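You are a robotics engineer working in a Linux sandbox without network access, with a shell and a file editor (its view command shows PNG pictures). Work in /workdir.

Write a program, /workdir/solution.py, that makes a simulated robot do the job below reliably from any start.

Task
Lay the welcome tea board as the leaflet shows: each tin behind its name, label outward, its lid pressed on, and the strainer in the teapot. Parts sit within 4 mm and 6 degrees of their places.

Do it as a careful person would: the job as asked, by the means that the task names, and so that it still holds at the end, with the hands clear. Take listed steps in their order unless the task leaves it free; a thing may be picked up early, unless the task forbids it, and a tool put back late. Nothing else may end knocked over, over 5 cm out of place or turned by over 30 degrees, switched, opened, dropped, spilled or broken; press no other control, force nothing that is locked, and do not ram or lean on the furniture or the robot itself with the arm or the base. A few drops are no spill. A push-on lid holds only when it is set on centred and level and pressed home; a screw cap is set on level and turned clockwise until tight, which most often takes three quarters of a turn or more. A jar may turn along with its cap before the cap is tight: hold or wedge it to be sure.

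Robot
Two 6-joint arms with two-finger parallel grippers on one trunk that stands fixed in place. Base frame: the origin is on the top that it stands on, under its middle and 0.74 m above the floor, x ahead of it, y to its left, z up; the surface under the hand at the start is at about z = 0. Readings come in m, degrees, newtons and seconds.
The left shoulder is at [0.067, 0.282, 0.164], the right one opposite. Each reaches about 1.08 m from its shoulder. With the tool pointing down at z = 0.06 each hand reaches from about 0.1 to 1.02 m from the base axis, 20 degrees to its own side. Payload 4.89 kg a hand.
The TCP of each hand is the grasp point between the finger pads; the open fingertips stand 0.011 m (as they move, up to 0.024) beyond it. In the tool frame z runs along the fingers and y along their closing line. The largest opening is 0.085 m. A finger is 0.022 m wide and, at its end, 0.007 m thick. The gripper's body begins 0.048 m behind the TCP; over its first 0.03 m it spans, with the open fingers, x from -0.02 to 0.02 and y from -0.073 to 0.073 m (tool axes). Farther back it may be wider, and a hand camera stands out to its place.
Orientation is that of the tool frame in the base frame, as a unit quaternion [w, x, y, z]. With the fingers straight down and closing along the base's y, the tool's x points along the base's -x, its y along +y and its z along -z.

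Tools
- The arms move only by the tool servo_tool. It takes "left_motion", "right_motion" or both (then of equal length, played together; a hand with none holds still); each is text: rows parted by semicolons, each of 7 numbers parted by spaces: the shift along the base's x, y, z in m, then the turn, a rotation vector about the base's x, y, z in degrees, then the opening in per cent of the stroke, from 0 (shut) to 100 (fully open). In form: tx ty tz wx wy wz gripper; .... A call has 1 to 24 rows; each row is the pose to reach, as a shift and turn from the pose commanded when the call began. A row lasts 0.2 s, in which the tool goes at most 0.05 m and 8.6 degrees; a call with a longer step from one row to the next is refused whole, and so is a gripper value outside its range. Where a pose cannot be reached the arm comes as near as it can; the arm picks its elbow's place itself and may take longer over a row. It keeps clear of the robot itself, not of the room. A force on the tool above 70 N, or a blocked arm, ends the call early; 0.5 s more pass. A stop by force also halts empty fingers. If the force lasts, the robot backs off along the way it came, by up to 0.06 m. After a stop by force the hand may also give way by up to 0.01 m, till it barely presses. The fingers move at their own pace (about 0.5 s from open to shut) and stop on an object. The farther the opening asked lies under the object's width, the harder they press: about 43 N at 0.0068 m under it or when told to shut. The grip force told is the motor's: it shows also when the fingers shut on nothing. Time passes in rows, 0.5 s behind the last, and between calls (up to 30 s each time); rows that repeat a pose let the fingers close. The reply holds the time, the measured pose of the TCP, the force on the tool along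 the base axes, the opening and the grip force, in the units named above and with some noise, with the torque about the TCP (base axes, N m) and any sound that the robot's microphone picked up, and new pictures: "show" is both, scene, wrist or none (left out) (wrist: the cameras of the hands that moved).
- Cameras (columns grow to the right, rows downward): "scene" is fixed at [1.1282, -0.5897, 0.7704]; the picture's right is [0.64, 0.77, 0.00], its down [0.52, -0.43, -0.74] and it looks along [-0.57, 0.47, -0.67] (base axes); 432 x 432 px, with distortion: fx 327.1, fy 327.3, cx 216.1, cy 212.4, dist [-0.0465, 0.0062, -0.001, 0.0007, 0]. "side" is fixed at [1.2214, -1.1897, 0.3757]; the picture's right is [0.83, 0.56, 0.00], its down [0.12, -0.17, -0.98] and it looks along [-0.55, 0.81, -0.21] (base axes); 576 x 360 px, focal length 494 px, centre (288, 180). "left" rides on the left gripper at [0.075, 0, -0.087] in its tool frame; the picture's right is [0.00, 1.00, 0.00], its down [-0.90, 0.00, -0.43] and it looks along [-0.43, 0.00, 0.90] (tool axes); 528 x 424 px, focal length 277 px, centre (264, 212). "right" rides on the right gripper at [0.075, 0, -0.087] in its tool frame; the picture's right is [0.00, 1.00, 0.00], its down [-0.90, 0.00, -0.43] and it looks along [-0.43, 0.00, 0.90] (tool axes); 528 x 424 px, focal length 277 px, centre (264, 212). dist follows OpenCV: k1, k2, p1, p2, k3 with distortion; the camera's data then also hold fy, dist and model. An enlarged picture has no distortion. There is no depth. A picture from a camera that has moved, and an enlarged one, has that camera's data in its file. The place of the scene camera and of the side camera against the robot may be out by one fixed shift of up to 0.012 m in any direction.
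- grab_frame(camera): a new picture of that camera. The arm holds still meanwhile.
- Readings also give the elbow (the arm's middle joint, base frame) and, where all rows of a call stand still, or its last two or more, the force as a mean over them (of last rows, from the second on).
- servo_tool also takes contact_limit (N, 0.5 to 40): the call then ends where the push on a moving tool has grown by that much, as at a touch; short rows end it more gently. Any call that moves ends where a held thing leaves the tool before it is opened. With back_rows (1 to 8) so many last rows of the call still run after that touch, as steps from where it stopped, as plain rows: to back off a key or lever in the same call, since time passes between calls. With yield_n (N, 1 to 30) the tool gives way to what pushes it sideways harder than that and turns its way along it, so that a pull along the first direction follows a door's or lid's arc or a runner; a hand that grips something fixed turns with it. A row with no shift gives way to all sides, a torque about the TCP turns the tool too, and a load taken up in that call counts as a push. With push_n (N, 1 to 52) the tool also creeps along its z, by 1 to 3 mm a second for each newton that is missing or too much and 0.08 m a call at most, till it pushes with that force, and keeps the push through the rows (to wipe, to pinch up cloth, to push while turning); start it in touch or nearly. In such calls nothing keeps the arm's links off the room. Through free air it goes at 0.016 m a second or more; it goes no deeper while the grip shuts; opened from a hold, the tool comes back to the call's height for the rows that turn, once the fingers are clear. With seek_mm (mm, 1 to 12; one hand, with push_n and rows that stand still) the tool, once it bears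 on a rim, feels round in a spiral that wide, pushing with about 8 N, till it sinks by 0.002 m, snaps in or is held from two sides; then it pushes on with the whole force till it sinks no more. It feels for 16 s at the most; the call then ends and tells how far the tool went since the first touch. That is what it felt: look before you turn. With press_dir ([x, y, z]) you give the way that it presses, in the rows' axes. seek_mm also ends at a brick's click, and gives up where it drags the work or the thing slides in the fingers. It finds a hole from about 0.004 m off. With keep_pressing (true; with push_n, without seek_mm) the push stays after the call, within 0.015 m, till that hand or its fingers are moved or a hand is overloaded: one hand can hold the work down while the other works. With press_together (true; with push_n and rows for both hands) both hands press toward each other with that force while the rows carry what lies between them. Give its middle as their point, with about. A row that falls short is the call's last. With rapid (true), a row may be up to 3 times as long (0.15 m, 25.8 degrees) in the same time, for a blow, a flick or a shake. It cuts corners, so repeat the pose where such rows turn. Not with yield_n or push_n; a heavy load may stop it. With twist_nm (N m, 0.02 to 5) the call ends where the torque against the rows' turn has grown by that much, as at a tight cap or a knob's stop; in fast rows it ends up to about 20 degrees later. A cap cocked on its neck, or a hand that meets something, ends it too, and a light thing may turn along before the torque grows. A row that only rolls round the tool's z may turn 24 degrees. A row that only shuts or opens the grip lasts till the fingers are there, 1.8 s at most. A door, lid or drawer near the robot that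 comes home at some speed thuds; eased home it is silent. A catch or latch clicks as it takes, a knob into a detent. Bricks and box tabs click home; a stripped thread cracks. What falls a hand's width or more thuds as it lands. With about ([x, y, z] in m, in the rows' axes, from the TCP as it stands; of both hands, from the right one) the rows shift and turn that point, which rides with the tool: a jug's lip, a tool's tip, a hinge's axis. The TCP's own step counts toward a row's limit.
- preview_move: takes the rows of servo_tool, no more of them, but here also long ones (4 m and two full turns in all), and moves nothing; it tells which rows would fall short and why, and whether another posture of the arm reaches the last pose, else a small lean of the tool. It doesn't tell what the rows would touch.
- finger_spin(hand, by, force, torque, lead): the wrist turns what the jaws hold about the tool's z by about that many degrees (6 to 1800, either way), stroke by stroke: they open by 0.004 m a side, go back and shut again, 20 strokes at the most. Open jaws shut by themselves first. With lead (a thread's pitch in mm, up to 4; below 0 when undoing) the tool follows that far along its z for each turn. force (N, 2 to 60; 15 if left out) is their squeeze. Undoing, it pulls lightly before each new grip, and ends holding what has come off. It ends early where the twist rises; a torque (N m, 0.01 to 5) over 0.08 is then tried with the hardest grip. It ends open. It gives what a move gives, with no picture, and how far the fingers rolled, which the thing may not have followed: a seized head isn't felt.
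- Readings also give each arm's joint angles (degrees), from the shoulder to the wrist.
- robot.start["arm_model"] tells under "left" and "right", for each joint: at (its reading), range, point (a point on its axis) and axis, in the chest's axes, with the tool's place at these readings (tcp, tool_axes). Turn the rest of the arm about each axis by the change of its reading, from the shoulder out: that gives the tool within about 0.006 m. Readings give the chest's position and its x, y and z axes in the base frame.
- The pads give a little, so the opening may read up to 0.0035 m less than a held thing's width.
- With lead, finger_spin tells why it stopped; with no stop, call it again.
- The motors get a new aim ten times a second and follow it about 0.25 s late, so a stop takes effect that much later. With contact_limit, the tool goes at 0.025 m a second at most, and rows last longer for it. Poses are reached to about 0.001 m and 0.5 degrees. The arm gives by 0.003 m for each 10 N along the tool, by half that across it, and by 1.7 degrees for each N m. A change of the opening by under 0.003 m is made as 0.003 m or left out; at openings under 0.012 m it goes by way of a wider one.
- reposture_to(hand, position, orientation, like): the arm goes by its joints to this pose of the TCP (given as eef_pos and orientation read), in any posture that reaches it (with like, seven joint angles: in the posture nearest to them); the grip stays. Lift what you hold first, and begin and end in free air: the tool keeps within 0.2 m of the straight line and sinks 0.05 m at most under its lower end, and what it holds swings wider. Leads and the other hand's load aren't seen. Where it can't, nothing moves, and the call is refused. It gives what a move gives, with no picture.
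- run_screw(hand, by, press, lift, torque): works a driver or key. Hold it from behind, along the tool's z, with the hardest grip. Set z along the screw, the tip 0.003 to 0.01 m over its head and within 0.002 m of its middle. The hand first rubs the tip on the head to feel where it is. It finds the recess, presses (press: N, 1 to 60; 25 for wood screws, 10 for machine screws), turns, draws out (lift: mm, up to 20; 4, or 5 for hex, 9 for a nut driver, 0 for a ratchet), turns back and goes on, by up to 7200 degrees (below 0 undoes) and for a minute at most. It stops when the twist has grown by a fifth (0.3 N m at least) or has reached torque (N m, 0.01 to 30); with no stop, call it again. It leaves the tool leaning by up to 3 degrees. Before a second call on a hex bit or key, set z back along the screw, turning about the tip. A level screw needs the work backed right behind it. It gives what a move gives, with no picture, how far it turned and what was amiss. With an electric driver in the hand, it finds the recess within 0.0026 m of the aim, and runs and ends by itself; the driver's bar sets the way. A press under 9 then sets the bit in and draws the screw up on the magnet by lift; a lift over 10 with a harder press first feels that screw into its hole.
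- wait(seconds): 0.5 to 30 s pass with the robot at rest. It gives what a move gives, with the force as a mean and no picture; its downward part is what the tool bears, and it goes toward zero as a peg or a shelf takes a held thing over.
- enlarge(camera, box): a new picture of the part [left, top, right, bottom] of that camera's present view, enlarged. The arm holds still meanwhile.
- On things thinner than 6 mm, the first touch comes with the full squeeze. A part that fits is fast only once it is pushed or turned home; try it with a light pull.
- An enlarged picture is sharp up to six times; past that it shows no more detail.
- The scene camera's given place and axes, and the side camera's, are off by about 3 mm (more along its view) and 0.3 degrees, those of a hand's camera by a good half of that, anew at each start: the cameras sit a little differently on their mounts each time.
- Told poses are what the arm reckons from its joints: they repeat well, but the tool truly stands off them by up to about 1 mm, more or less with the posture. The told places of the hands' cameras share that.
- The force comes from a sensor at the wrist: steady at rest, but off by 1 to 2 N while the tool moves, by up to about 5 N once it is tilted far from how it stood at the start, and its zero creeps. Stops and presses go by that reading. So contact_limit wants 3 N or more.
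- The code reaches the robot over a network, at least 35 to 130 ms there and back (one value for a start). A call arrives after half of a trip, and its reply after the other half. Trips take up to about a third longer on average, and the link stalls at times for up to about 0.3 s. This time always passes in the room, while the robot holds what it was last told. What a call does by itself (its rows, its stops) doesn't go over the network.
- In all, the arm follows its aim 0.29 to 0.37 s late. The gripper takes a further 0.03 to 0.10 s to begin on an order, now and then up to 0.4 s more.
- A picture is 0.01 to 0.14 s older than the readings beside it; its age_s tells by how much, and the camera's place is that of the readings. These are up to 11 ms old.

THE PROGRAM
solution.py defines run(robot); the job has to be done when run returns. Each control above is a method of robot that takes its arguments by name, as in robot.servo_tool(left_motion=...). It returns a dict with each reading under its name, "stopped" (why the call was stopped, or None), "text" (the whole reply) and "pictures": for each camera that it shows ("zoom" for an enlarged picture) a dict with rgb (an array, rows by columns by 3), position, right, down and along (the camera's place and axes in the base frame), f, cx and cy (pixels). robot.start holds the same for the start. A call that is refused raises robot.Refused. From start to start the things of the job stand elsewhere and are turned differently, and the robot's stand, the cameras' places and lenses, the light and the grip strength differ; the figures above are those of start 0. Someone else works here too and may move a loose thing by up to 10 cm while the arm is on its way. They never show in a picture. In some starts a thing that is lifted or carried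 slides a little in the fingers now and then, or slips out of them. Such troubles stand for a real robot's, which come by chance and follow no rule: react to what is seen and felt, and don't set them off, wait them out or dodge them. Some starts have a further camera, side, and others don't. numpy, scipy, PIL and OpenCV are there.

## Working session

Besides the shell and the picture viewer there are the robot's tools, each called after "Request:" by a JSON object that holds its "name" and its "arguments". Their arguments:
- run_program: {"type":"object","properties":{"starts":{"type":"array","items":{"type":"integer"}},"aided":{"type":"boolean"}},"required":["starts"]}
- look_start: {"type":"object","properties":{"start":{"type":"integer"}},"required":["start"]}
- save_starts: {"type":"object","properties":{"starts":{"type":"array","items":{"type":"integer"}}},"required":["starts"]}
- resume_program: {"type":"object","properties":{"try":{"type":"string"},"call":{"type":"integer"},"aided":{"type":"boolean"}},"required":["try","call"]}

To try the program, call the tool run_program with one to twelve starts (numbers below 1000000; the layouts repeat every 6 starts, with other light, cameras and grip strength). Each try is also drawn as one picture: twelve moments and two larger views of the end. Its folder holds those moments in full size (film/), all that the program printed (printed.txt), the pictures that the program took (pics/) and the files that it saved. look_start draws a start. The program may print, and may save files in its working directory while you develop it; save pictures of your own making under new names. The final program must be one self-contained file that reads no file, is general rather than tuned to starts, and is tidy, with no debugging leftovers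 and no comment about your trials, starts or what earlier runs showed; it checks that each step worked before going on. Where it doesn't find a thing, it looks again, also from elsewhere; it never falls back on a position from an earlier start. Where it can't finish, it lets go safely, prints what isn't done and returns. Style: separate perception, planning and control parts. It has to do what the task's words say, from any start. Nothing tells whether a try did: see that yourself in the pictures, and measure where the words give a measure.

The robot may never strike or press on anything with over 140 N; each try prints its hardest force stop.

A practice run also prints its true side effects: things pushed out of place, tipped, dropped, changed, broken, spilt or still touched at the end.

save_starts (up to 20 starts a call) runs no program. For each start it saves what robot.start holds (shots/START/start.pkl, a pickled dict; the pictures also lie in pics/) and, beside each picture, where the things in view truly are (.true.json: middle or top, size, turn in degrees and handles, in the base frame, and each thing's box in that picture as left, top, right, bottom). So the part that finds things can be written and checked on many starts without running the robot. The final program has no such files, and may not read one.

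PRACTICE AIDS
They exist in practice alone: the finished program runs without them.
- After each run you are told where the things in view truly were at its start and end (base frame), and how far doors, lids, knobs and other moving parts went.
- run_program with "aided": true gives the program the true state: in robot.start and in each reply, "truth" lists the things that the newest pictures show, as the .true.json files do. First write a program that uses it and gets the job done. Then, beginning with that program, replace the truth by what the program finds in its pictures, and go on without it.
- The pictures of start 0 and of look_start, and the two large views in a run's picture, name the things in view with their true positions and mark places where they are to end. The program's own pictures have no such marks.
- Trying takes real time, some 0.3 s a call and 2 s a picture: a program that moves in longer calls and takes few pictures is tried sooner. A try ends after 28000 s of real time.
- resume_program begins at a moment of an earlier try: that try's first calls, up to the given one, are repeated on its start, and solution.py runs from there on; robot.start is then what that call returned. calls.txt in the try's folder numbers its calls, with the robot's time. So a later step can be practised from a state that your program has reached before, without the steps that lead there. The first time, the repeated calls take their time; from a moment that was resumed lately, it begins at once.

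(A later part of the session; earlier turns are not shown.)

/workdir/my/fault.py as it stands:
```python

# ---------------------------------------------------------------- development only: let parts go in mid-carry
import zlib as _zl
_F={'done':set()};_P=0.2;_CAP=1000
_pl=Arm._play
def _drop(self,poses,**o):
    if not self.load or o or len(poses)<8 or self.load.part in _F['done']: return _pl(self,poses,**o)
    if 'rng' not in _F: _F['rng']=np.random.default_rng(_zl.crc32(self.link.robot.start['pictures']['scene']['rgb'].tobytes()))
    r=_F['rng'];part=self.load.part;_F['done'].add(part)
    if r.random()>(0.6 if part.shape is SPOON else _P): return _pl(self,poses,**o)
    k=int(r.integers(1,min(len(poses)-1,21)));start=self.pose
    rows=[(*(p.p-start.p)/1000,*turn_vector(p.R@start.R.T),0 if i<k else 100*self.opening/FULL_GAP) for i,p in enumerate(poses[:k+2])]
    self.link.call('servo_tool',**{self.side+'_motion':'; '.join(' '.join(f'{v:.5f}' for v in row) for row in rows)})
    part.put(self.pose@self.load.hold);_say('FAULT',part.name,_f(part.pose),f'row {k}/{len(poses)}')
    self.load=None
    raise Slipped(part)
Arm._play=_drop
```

Request:
{"name": "run_program", "arguments": {"starts": [24,25,26,27,28,29], "aided": true}}

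```text
start 24: the program ran to its end; ended at 950 s after 575 calls; force stops 0; side effects: none; picture: runs/026_start24/film.png
truly, at the start (base frame, m): bamboo tea board middle [0.494, -0.08, 0.027], turned 85.0 degrees; small water bottle middle [0.373, -0.503, 0.076], turned 84.0 degrees; small water bottle middle [0.389, -0.348, 0.076], turned 84.0 degrees; sencha tea tin middle [0.377, 0.391, 0.041], turned 89.0 degrees; breakfast tea tin middle [0.374, 0.235, 0.041], turned 89.0 degrees; jasmine tea tin middle [0.375, 0.313, 0.041], turned 89.0 degrees; teapot middle [0.517, -0.442, 0.047], turned 84.0 degrees; tea strainer middle [0.413, -0.429, 0.032], turned 84.0 degrees; teapot lid middle [0.599, -0.523, 0.022], turned 84.0 degrees; tea cup middle [0.456, 0.233, 0.032], turned 89.0 degrees; tea cup middle [0.457, 0.314, 0.032], turned 89.0 degrees; sugar jar middle [0.459, 0.393, 0.029], turned 89.0 degrees; sugar jar lid middle [0.537, 0.348, 0.022], turned 89.0 degrees; sugar spoon middle [0.604, -0.446, 0.064], turned 84.0 degrees; sugar spoon middle [0.611, -0.382, 0.064], turned 84.0 degrees; tin lid middle [0.605, 0.235, 0.013], turned 179.0 degrees
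truly, at the end (base frame, m): bamboo tea board middle [0.494, -0.08, 0.027], turned 85.0 degrees; small water bottle middle [0.401, -0.228, 0.08], turned 84.0 degrees; small water bottle middle [0.407, -0.148, 0.08], turned 84.0 degrees; sencha tea tin middle [0.416, -0.054, 0.045], turned 85.0 degrees; breakfast tea tin middle [0.422, 0.016, 0.045], turned 85.0 degrees; jasmine tea tin middle [0.427, 0.086, 0.045], turned 85.0 degrees; teapot middle [0.544, -0.196, 0.051], turned 86.0 degrees; tea strainer middle [0.544, -0.194, 0.076], turned 84.0 degrees; teapot lid middle [0.544, -0.194, 0.11], turned 84.0 degrees; tea cup middle [0.573, -0.062, 0.036], turned 89.0 degrees; tea cup middle [0.578, 0.004, 0.036], turned 49.0 degrees; sugar jar middle [0.584, 0.072, 0.033], turned 74.0 degrees; sugar jar lid middle [0.584, 0.072, 0.065], turned 89.0 degrees; sugar spoon middle [0.507, -0.025, 0.08], turned 85.0 degrees; sugar spoon middle [0.513, 0.045, 0.08], turned 85.0 degrees; tin lid middle [0.416, -0.054, 0.077], turned 179.0 degrees
trouble: the bottle slipped out of the fingers
trouble: the sencha tin slipped out of the fingers
trouble: the teapot slipped out of the fingers
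trouble: the cup slipped out of the fingers
the tea board is laid

start 25: the program crashed; ended at 1636 s after 1000 calls; force stops 0; side effects: tea sugar is still touched; picture: runs/026_start25/film.png
truly, at the start (base frame, m): bamboo tea board middle [0.424, -0.077, 0.027], turned 91.0 degrees; small water bottle middle [0.369, -0.512, 0.076], turned 82.0 degrees; small water bottle middle [0.391, -0.358, 0.076], turned 82.0 degrees; sencha tea tin middle [0.395, 0.389, 0.041], turned 83.0 degrees; breakfast tea tin middle [0.376, 0.234, 0.041], turned 83.0 degrees; jasmine tea tin middle [0.385, 0.312, 0.041], turned 83.0 degrees; teapot middle [0.515, -0.457, 0.047], turned 82.0 degrees; tea strainer middle [0.412, -0.44, 0.032], turned 82.0 degrees; teapot lid middle [0.594, -0.54, 0.022], turned 82.0 degrees; tea cup middle [0.457, 0.223, 0.032], turned 83.0 degrees; tea cup middle [0.467, 0.304, 0.032], turned 83.0 degrees; sugar jar middle [0.476, 0.382, 0.029], turned 83.0 degrees; sugar jar lid middle [0.55, 0.33, 0.022], turned 83.0 degrees; sugar spoon middle [0.602, -0.464, 0.064], turned 82.0 degrees; sugar spoon middle [0.611, -0.4, 0.064], turned 82.0 degrees; tin lid middle [0.606, 0.211, 0.013], turned 173.0 degrees
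truly, at the end (base frame, m): bamboo tea board middle [0.424, -0.077, 0.027], turned 91.0 degrees; small water bottle middle [0.345, -0.233, 0.08], turned 82.0 degrees; small water bottle middle [0.345, -0.154, 0.08], turned 82.0 degrees; sencha tea tin middle [0.345, -0.057, 0.045], turned 91.0 degrees; breakfast tea tin middle [0.344, 0.011, 0.045], turned 91.0 degrees; jasmine tea tin middle [0.343, 0.081, 0.045], turned 91.0 degrees; teapot middle [0.485, -0.189, 0.051], turned 90.0 degrees; tea strainer middle [0.485, -0.187, 0.076], turned 68.0 degrees; teapot lid middle [0.594, -0.54, 0.022], turned 82.0 degrees; tea cup middle [0.502, -0.051, 0.036], turned 69.0 degrees; tea cup middle [0.502, 0.016, 0.036], turned 83.0 degrees; sugar jar middle [0.5, 0.084, 0.074], turned 84.0 degrees; sugar jar lid middle [0.55, 0.33, 0.022], turned 83.0 degrees; sugar spoon middle [0.602, -0.464, 0.064], turned 82.0 degrees; sugar spoon middle [0.611, -0.4, 0.064], turned 82.0 degrees; tin lid middle [0.345, -0.057, 0.077], turned 177.0 degrees
trouble: the breakfast tin slipped out of the fingers
trouble: the tin lid slipped out of the fingers
trouble: the tin lid does not go into its place
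trouble: the tin lid does not go into its place
trouble: the tin lid does not go into its place
trouble: the tin lid does not go into its place
trouble: the tin lid does not go into its place
trouble: the tin lid does not go into its place
trouble: the tin lid does not go into its place
trouble: the tin lid does not go into its place
trouble: the tin lid does not go into its place
trouble: the fingers closed to 0 mm on the tin lid
trouble: the tin lid does not go into its place
trouble: the cup slipped out of the fingers
dev cap

start 26: the program ran to its end; ended at 879 s after 536 calls; force stops 0; side effects: none; picture: runs/026_start26/film.png
truly, at the start (base frame, m): bamboo tea board middle [0.466, -0.071, 0.027], turned 94.0 degrees; small water bottle middle [0.404, -0.53, 0.076], turned 93.0 degrees; small water bottle middle [0.396, -0.374, 0.076], turned 93.0 degrees; sencha tea tin middle [0.409, 0.379, 0.041], turned 85.0 degrees; breakfast tea tin middle [0.396, 0.223, 0.041], turned 85.0 degrees; jasmine tea tin middle [0.402, 0.301, 0.041], turned 85.0 degrees; teapot middle [0.537, -0.447, 0.047], turned 93.0 degrees; tea strainer middle [0.432, -0.45, 0.032], turned 93.0 degrees; teapot lid middle [0.631, -0.514, 0.022], turned 93.0 degrees; tea cup middle [0.478, 0.216, 0.032], turned 85.0 degrees; tea cup middle [0.484, 0.296, 0.032], turned 85.0 degrees; sugar jar middle [0.491, 0.375, 0.029], turned 85.0 degrees; sugar jar lid middle [0.566, 0.326, 0.022], turned 85.0 degrees; sugar spoon middle [0.623, -0.437, 0.064], turned 93.0 degrees; sugar spoon middle [0.62, -0.373, 0.064], turned 93.0 degrees; tin lid middle [0.626, 0.208, 0.013], turned 175.0 degrees
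truly, at the end (base frame, m): bamboo tea board middle [0.466, -0.071, 0.027], turned 94.0 degrees; small water bottle middle [0.397, -0.233, 0.08], turned 87.0 degrees; small water bottle middle [0.391, -0.151, 0.08], turned 93.0 degrees; sencha tea tin middle [0.385, -0.057, 0.045], turned 94.0 degrees; breakfast tea tin middle [0.38, 0.012, 0.045], turned 94.0 degrees; jasmine tea tin middle [0.375, 0.082, 0.045], turned 94.0 degrees; teapot middle [0.534, -0.179, 0.051], turned 95.0 degrees; tea strainer middle [0.534, -0.176, 0.076], turned 93.0 degrees; teapot lid middle [0.534, -0.175, 0.11], turned 98.0 degrees; tea cup middle [0.54, -0.041, 0.036], turned 81.0 degrees; tea cup middle [0.536, 0.026, 0.036], turned -173.0 degrees; sugar jar middle [0.531, 0.094, 0.033], turned 85.0 degrees; sugar jar lid middle [0.532, 0.094, 0.065], turned 85.0 degrees; sugar spoon middle [0.475, -0.015, 0.08], turned 94.0 degrees; sugar spoon middle [0.465, 0.053, 0.08], turned 94.0 degrees; tin lid middle [0.385, -0.057, 0.077], turned 177.0 degrees
trouble: the bottle slipped out of the fingers
trouble: the sencha tin slipped out of the fingers
trouble: the cup slipped out of the fingers
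trouble: the cup is not between the fingers
the tea board is laid

start 27: the program ran to its end; ended at 1205 s after 696 calls; force stops 0; side effects: none; picture: runs/026_start27/film.png
truly, at the start (base frame, m): bamboo tea board middle [0.491, -0.087, 0.027], turned 93.0 degrees; small water bottle middle [0.382, -0.53, 0.076], turned 92.0 degrees; small water bottle middle [0.376, -0.374, 0.076], turned 92.0 degrees; sencha tea tin middle [0.411, 0.353, 0.041], turned 92.0 degrees; breakfast tea tin middle [0.416, 0.197, 0.041], turned 92.0 degrees; jasmine tea tin middle [0.414, 0.275, 0.041], turned 92.0 degrees; teapot middle [0.516, -0.449, 0.047], turned 92.0 degrees; tea strainer middle [0.411, -0.451, 0.032], turned 92.0 degrees; teapot lid middle [0.608, -0.517, 0.022], turned 92.0 degrees; tea cup middle [0.498, 0.198, 0.032], turned 92.0 degrees; tea cup middle [0.496, 0.279, 0.032], turned 92.0 degrees; sugar jar middle [0.493, 0.358, 0.029], turned 92.0 degrees; sugar jar lid middle [0.573, 0.318, 0.022], turned 92.0 degrees; sugar spoon middle [0.602, -0.441, 0.064], turned 92.0 degrees; sugar spoon middle [0.599, -0.377, 0.064], turned 92.0 degrees; tin lid middle [0.647, 0.208, 0.013], turned -178.0 degrees
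truly, at the end (base frame, m): bamboo tea board middle [0.491, -0.087, 0.027], turned 93.0 degrees; small water bottle middle [0.419, -0.245, 0.08], turned 93.0 degrees; small water bottle middle [0.415, -0.165, 0.08], turned 93.0 degrees; sencha tea tin middle [0.41, -0.07, 0.045], turned 92.0 degrees; breakfast tea tin middle [0.406, -0.001, 0.045], turned 93.0 degrees; jasmine tea tin middle [0.403, 0.068, 0.045], turned 93.0 degrees; teapot middle [0.556, -0.197, 0.051], turned 92.0 degrees; tea strainer middle [0.555, -0.194, 0.076], turned 90.0 degrees; teapot lid middle [0.556, -0.194, 0.11], turned 90.0 degrees; tea cup middle [0.566, -0.058, 0.036], turned 92.0 degrees; tea cup middle [0.565, 0.01, 0.036], turned 92.0 degrees; sugar jar middle [0.56, 0.077, 0.033], turned 91.0 degrees; sugar jar lid middle [0.561, 0.078, 0.065], turned 91.0 degrees; sugar spoon middle [0.503, -0.031, 0.08], turned -87.0 degrees; sugar spoon middle [0.495, 0.039, 0.08], turned -87.0 degrees; tin lid middle [0.41, -0.07, 0.077], turned 151.0 degrees
trouble: the teapot slipped out of the fingers
trouble: the jar lid slipped out of the fingers
trouble: the spoon slipped out of the fingers
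trouble: the spoon slipped out of the fingers
the tea board is laid

start 28: the program ran to its end; ended at 1143 s after 631 calls; force stops 0; side effects: none; picture: runs/026_start28/film.png
truly, at the start (base frame, m): bamboo tea board middle [0.495, -0.074, 0.027], turned 84.0 degrees; small water bottle middle [0.406, -0.498, 0.076], turned 90.0 degrees; small water bottle middle [0.406, -0.342, 0.076], turned 90.0 degrees; sencha tea tin middle [0.374, 0.365, 0.041], turned 100.0 degrees; breakfast tea tin middle [0.4, 0.211, 0.041], turned 100.0 degrees; jasmine tea tin middle [0.387, 0.288, 0.041], turned 100.0 degrees; teapot middle [0.543, -0.423, 0.047], turned 90.0 degrees; tea strainer middle [0.438, -0.42, 0.032], turned 90.0 degrees; teapot lid middle [0.633, -0.495, 0.022], turned 90.0 degrees; tea cup middle [0.481, 0.224, 0.032], turned 100.0 degrees; tea cup middle [0.468, 0.303, 0.032], turned 100.0 degrees; sugar jar middle [0.454, 0.381, 0.029], turned 100.0 degrees; sugar jar lid middle [0.54, 0.352, 0.022], turned 100.0 degrees; sugar spoon middle [0.629, -0.418, 0.064], turned 90.0 degrees; sugar spoon middle [0.63, -0.354, 0.064], turned 90.0 degrees; tin lid middle [0.627, 0.253, 0.013], turned -170.0 degrees
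truly, at the end (base frame, m): bamboo tea board middle [0.495, -0.074, 0.027], turned 84.0 degrees; small water bottle middle [0.159, -0.265, 0.025], turned -50.0 degrees; small water bottle middle [0.408, -0.139, 0.08], turned 90.0 degrees; sencha tea tin middle [0.417, -0.046, 0.045], turned 85.0 degrees; breakfast tea tin middle [0.425, 0.024, 0.045], turned 84.0 degrees; jasmine tea tin middle [0.431, 0.094, 0.045], turned 84.0 degrees; teapot middle [0.546, -0.19, 0.051], turned -180.0 degrees; tea strainer middle [0.542, -0.19, 0.076], turned 95.0 degrees; teapot lid middle [0.542, -0.19, 0.11], turned 90.0 degrees; tea cup middle [0.575, -0.057, 0.036], turned 100.0 degrees; tea cup middle [0.582, 0.01, 0.036], turned 113.0 degrees; sugar jar middle [0.588, 0.078, 0.033], turned 92.0 degrees; sugar jar lid middle [0.588, 0.077, 0.065], turned 99.0 degrees; sugar spoon middle [0.51, -0.02, 0.08], turned 84.0 degrees; sugar spoon middle [0.517, 0.049, 0.08], turned 84.0 degrees; tin lid middle [0.417, -0.046, 0.077], turned -172.0 degrees
trouble: the bottle slipped out of the fingers
trouble: the jasmine tin slipped out of the fingers
trouble: the teapot slipped out of the fingers
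trouble: the strainer slipped out of the fingers
trouble: the cup slipped out of the fingers
trouble: the sugar jar slipped out of the fingers
trouble: the spoon slipped out of the fingers
not done: laying the bottle

start 29: the program ran to its end; ended at 1493 s after 831 calls; force stops 0; side effects: none; picture: runs/026_start29/film.png
truly, at the start (base frame, m): bamboo tea board middle [0.486, -0.08, 0.027], turned 92.0 degrees; small water bottle middle [0.407, -0.506, 0.076], turned 86.0 degrees; small water bottle middle [0.417, -0.351, 0.076], turned 86.0 degrees; sencha tea tin middle [0.406, 0.367, 0.041], turned 90.0 degrees; breakfast tea tin middle [0.406, 0.211, 0.041], turned 90.0 degrees; jasmine tea tin middle [0.406, 0.289, 0.041], turned 90.0 degrees; teapot middle [0.549, -0.44, 0.047], turned 86.0 degrees; tea strainer middle [0.444, -0.431, 0.032], turned 86.0 degrees; teapot lid middle [0.634, -0.517, 0.022], turned 86.0 degrees; tea cup middle [0.488, 0.21, 0.032], turned 90.0 degrees; tea cup middle [0.488, 0.291, 0.032], turned 90.0 degrees; sugar jar middle [0.488, 0.37, 0.029], turned 90.0 degrees; sugar jar lid middle [0.567, 0.327, 0.022], turned 90.0 degrees; sugar spoon middle [0.635, -0.44, 0.064], turned 86.0 degrees; sugar spoon middle [0.64, -0.376, 0.064], turned 86.0 degrees; tin lid middle [0.637, 0.215, 0.013], turned -180.0 degrees
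truly, at the end (base frame, m): bamboo tea board middle [0.486, -0.08, 0.027], turned 92.0 degrees; small water bottle middle [0.411, -0.237, 0.08], turned 86.0 degrees; small water bottle middle [0.41, -0.158, 0.08], turned 86.0 degrees; sencha tea tin middle [0.495, 0.151, 0.031], turned -89.0 degrees; breakfast tea tin middle [0.402, 0.007, 0.045], turned 92.0 degrees; jasmine tea tin middle [0.4, 0.077, 0.045], turned 92.0 degrees; teapot middle [0.55, -0.191, 0.051], turned 92.0 degrees; tea strainer middle [0.55, -0.188, 0.076], turned 85.0 degrees; teapot lid middle [0.55, -0.188, 0.11], turned 82.0 degrees; tea cup middle [0.563, -0.052, 0.036], turned 90.0 degrees; tea cup middle [0.561, 0.016, 0.036], turned 91.0 degrees; sugar jar middle [0.558, 0.083, 0.033], turned 120.0 degrees; sugar jar lid middle [0.558, 0.083, 0.065], turned 90.0 degrees; sugar spoon middle [0.497, -0.025, 0.08], turned -89.0 degrees; sugar spoon middle [0.496, 0.045, 0.08], turned -88.0 degrees; tin lid middle [0.402, 0.007, 0.078], turned 148.0 degrees
trouble: the sencha tin slipped out of the fingers
trouble: the breakfast tin is not where it was
trouble: there is no room to move the sencha tin
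trouble: there is no room to move the sencha tin
trouble: the tin lid slipped out of the fingers
trouble: the spoon slipped out of the fingers
trouble: the spoon slipped out of the fingers
trouble: there is no room to move the sencha tin
trouble: there is no room to move the sencha tin
trouble: there is no room to move the sencha tin
trouble: there is no room to move the sencha tin
trouble: there is no room to move the sencha tin
trouble: there is no room to move the sencha tin
not done: laying the sencha tin, laying the tin lid
```

```bash
cd /workdir/my; for s in 25 28 29; do echo == $s; grep -E "FAULT|FREE|plan .*t[1-9][0-9]" ../runs/026_start$s/dbg.txt | cut -c1-130; done; echo; a=$(grep "FAULT tin lid" ../runs/026_start25/dbg.txt | cut -d' ' -f1); awk -v a=$a '$1>=a && $1<=a+45' ../runs/026_start25/dbg.txt | grep -vE "wait|BOARD|advance" | cut -c1-115 | grep -E "LID|feel.*STOP|plan|examine"; a=$(grep "FAULT teapot" ../runs/026_start28/dbg.txt | cut -d' ' -f1); awk -v a=$a '$1>=a && $1<=a+25' ../runs/026_start28/dbg.txt | grep -E "TEAPOT |teapot" | cut -c1-115
```

```text
== 25
114 FAULT breakfast tin (371.3,207.5,61.4|-5.9,t0.2) row 2/12
210 FAULT tin lid (447.7,117.8,106.0|1.0,t0.3) row 10/18
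231 plan tin lid left place (498.4,187.8,14.4|82.4,t21.8)>(343.8,12.8,70.3|76.2,t0.0) yaw -24>-29 lean 22>0 1.0s
294 plan tin lid left place (499.0,187.4,14.8|82.8,t22.3)>(344.0,12.9,70.3|89.0,t0.0) yaw -23>-16 lean 22>0 1.1s
357 plan tin lid left place (498.8,188.1,14.3|82.1,t21.3)>(344.0,12.5,70.3|74.5,t0.0) yaw -24>-31 lean 21>0 1.1s
418 plan tin lid left place (499.5,188.5,14.7|82.4,t20.8)>(344.0,12.1,70.3|89.2,t0.0) yaw -24>-16 lean 21>0 1.0s
479 plan tin lid left place (498.8,189.2,14.7|80.0,t19.4)>(343.9,12.1,70.3|74.8,t0.0) yaw -26>-30 lean 19>0 0.8s
543 plan tin lid left place (498.1,189.1,14.3|78.8,t19.9)>(343.0,81.8,70.3|76.0,t0.0) yaw -27>-29 lean 20>0 0.8s
604 plan tin lid left place (498.1,189.9,13.5|82.5,t19.7)>(343.1,82.4,70.3|88.8,t0.0) yaw -23>-16 lean 20>0 0.9s
667 plan tin lid left place (498.0,190.6,14.0|82.4,t19.1)>(343.1,82.2,70.3|74.9,t0.0) yaw -23>-30 lean 19>0 0.8s
726 plan tin lid left place (498.7,190.4,14.0|82.1,t19.2)>(343.3,81.8,70.3|74.9,t0.0) yaw -24>-30 lean 19>0 0.8s
791 plan tin lid left place (498.0,190.5,13.7|82.7,t19.2)>(343.4,82.4,70.3|89.0,t0.0) yaw -23>-16 lean 19>0 1.0s
== 28
64 FAULT bottle (401.5,-389.8,79.5|-5.8,t0.6) row 5/14
165 FAULT jasmine tin (417.2,148.2,61.6|-1.3,t0.5) row 6/11
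297 FAULT teapot (542.3,-247.8,50.5|-4.4,t0.3) row 6/11
310 plan teapot right place (540.6,-309.8,14.8|-100.3,t15.0)>(541.9,-190.7,10.0|-5.9,t0.0) yaw -11>84 lean 15>0 0.0s
342 FAULT strainer (500.9,-289.0,118.9|-4.8,t0.1) row 8/15
411 FAULT cup (540.7,116.5,83.3|-5.7,t0.3) row 9/16
459 FAULT sugar jar (565.4,128.0,50.7|-5.7,t0.3) row 10/15
473 plan sugar jar left place (547.3,176.2,6.0|-94.1,t15.0)>(588.0,77.3,10.0|-95.7,t0.0) yaw 71>69 lean 15>0 0.4s
547 FAULT spoon (632.1,-355.2,112.0|-0.6,t0.0) row 1/20
== 29
90 FAULT sencha tin (406.1,195.0,113.7|1.1,t0.3) row 9/21
128 plan sencha tin left FREE (489.3,214.4,6.0|2.4,t0.0)>(675.0,100.0,0.0|-0.0,t0.0) yaw -58>-60 lean 0>0 0.8s
151 plan sencha tin left FREE (407.2,210.6,6.0|0.3,t0.0)>(400.0,460.0,0.0|-30.0,t0.0) yaw 90>60 lean 30>30 2.0s
174 plan sencha tin left FREE (434.3,223.8,5.9|1.7,t0.0)>(350.0,460.0,0.0|-0.0,t0.0) yaw -88>-90 lean 24>24 1.3s
270 FAULT tin lid (553.4,140.2,105.0|2.5,t0.3) row 6/16
291 plan tin lid left place (591.1,173.3,12.2|-90.0,t39.5)>(403.5,6.8,70.2|-117.5,t0.0) yaw 90>63 lean 27>12 0.8s
507 FAULT spoon (502.4,17.6,174.4|1.8,t0.3) row 18/22
538 plan spoon left FREE (500.9,23.4,49.6|106.0,t89.7)>(531.0,280.0,10.0|180.0,t90.0) yaw -74>0 lean 2>0 0.7s
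562 plan spoon right place (534.2,280.3,6.1|-179.8,t87.4)>(642.2,-376.4,8.0|176.2,t0.0) yaw 0>-4 lean 39>48 0.3s
626 FAULT spoon (551.5,-191.1,174.6|-0.2,t0.5) row 13/22
661 plan spoon right FREE (672.1,-258.7,19.9|173.4,t87.2)>(581.0,-480.0,10.0|180.0,t90.0) yaw -7>-0 lean 3>6 0.5s
685 plan spoon right place (581.7,-481.2,8.1|180.0,t89.7)>(634.2,-440.6,8.0|176.5,t0.0) yaw -0>-4 lean 42>48 0.1s

217   fit TIN_LID (499.0,192.0,6.0|-0.0,t0.0) d 1.3 1.8 0.0 -0.0 -0.0 -0.0 s0.57 p1.00
217   fit TIN_LID (498.0,191.1,6.0|0.0,t0.0) d -1.4 -4.1 0.0 0.0 -0.0 0.0 s0.57 p1.00
217   fit TIN_LID (498.7,188.8,6.0|-0.0,t0.0) d 1.0 5.3 0.0 -0.0 0.0 -0.0 s0.48 p1.00
217   fit TIN_LID (346.3,10.2,68.1|1.2,t0.0) d 2.6 -2.6 -2.2 0.0 0.0 0.0 s0.33 p0.19
217 examine tin lid
224   fit TIN_LID (498.2,186.6,11.7|-0.8,t16.7) d -0.4 -2.6 5.4 -16.0 -4.8 -0.1 s0.31 p1.00
224   fit TIN_LID (498.8,187.8,15.1|116.8,t20.9) d 1.4 -2.5 6.7 -7.7 9.1 -3.0 s0.77 p1.00
224   fit TIN_LID (498.7,187.7,15.4|62.5,t21.0) d 1.3 -2.6 7.0 -7.7 -4.3 2.2 s0.76 p1.00
224   fit TIN_LID (497.7,192.0,12.1|-61.5,t15.0) d 0.5 -2.5 3.9 1.2 -2.8 -1.5 s0.63 p1.00
224   fit TIN_LID (500.3,191.1,14.2|-118.2,t14.3) d 1.9 -3.2 6.1 -0.3 1.0 1.8 s0.64 p1.00
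224   fit TIN_LID (346.9,120.7,38.7|-89.4,t89.8) d -0.8 0.9 -1.3 -0.2 0.1 0.6 s0.43 p0.88
224   fit TIN_LID (382.3,12.2,15.3|-178.9,t77.3) d -2.2 -0.7 -7.3 -1.6 -2.5 -6.7 s0.50 p1.00
224   fit TIN_LID (355.4,83.3,22.4|0.3,t97.0) d -0.4 0.5 -1.5 0.1 7.0 0.3 s0.46 p0.00
224 examine tin lid
231   fit TIN_LID (498.4,187.8,14.4|118.1,t21.8) d -0.3 0.1 -0.7 -0.8 1.3 1.4 s0.58 p1.00
231 plan tin lid left place (498.4,187.8,14.4|82.4,t21.8)>(343.8,12.8,70.3|76.2,t0.0) yaw -24>-29 lean 22>0 1.0s
234   fit TIN_LID (498.4,187.5,14.4|82.2,t21.8) d 0.0 -0.3 -0.0 -0.0 0.0 -0.2 s0.49 p0.92
238   fit TIN_LID (498.7,188.4,14.4|82.3,t21.8) d -0.0 0.7 -0.0 0.0 0.0 -0.0 s0.46 p0.00
243   fit TIN_LID (343.9,12.8,108.4|76.2,t0.1) d 0.0 0.3 0.7 0.0 -0.0 -0.0 s0.45 p1.00
243   fit TIN_LID (343.7,12.9,108.5|76.2,t1.7) d -0.4 -0.7 0.1 1.7 -0.6 0.0 s0.56 p1.00
247    feel {'contact_limit': 7} STOP z 107.4 F [ 0.3 -0.2  0.9] gap 40.5
250   fit TIN_LID (343.2,13.0,109.3|74.8,t0.2) d 0.0 -0.1 0.1 -0.0 0.0 -0.0 s0.53 p1.00
250   fit TIN_LID (343.2,13.0,109.1|74.8,t0.4) d 0.2 -0.0 -0.3 0.1 0.3 -0.0 s0.54 p1.00
254    feel {'contact_limit': 7} STOP z 107.4 F [-0.1 -0.8  1.3] gap 40.5
297 FAULT teapot (542.3,-247.8,50.5|-4.4,t0.3) row 6/11
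297 RAISE the teapot slipped out of the fingers
297 lose teapot
297 recover teapot
300 advance teapot
300 search teapot
304   fit TEAPOT (542.8,-189.4,10.2|-5.9,t0.0) d 0.8 1.3 0.2 -0.0 -0.0 0.0 s0.11 p0.00
304   fit TEAPOT (540.5,-309.2,16.4|-101.9,t15.0) d 2.6 -2.2 1.3 0.7 -5.1 -0.9 s0.41 p0.52
304   fit TEAPOT (540.5,-309.2,16.3|-49.4,t15.0) d 2.6 -2.2 1.2 0.5 -3.5 -6.9 s0.40 p0.48
304 examine teapot
310   fit TEAPOT (540.6,-309.8,14.8|-100.3,t15.0) d 0.2 -0.5 -1.6 -0.0 -0.2 1.6 s0.48 p0.83
310   fit TEAPOT (540.2,-319.7,13.8|-95.0,t0.0) d -0.1 0.7 0.4 0.0 -0.0 5.3 s0.23 p0.76
310 plan teapot right place (540.6,-309.8,14.8|-100.3,t15.0)>(541.9,-190.7,10.0|-5.9,t0.0) yaw -11>84 lean 15>0 0.0
313   fit TEAPOT (540.5,-310.3,14.8|-100.1,t15.0) d 0.0 -0.5 0.0 0.0 -0.0 0.2 s0.45 p0.88
313 pick_up right teapot
319   fit TEAPOT (540.4,-312.5,14.8|-105.2,t14.4) d -0.0 -1.1 -0.0 -0.0 0.0 -4.8 s0.43 p0.72
322 take_aim right teapot
```

```bash
cd /workdir; wc -l my/src/*; cat my/build.sh
```

```text
   166 my/src/a_geometry.py
   459 my/src/b_catalogue.py
   588 my/src/c_perception.py
   390 my/src/d_planning.py
   193 my/src/e_control.py
   132 my/src/f_looking.py
   289 my/src/g_job.py
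  2217 total
#!/bin/bash
cd /workdir; case "$1" in final) cat my/src/[a-g]_*.py;; fault) cat my/src/[a-g]_*.py my/dbg.py my/fault.py;; *) cat my/src/[a-g]_*.py my/dbg.py;; esac > solution.py
python3 -c "import ast;ast.parse(open('/workdir/solution.py').read())" && wc -l solution.py
```

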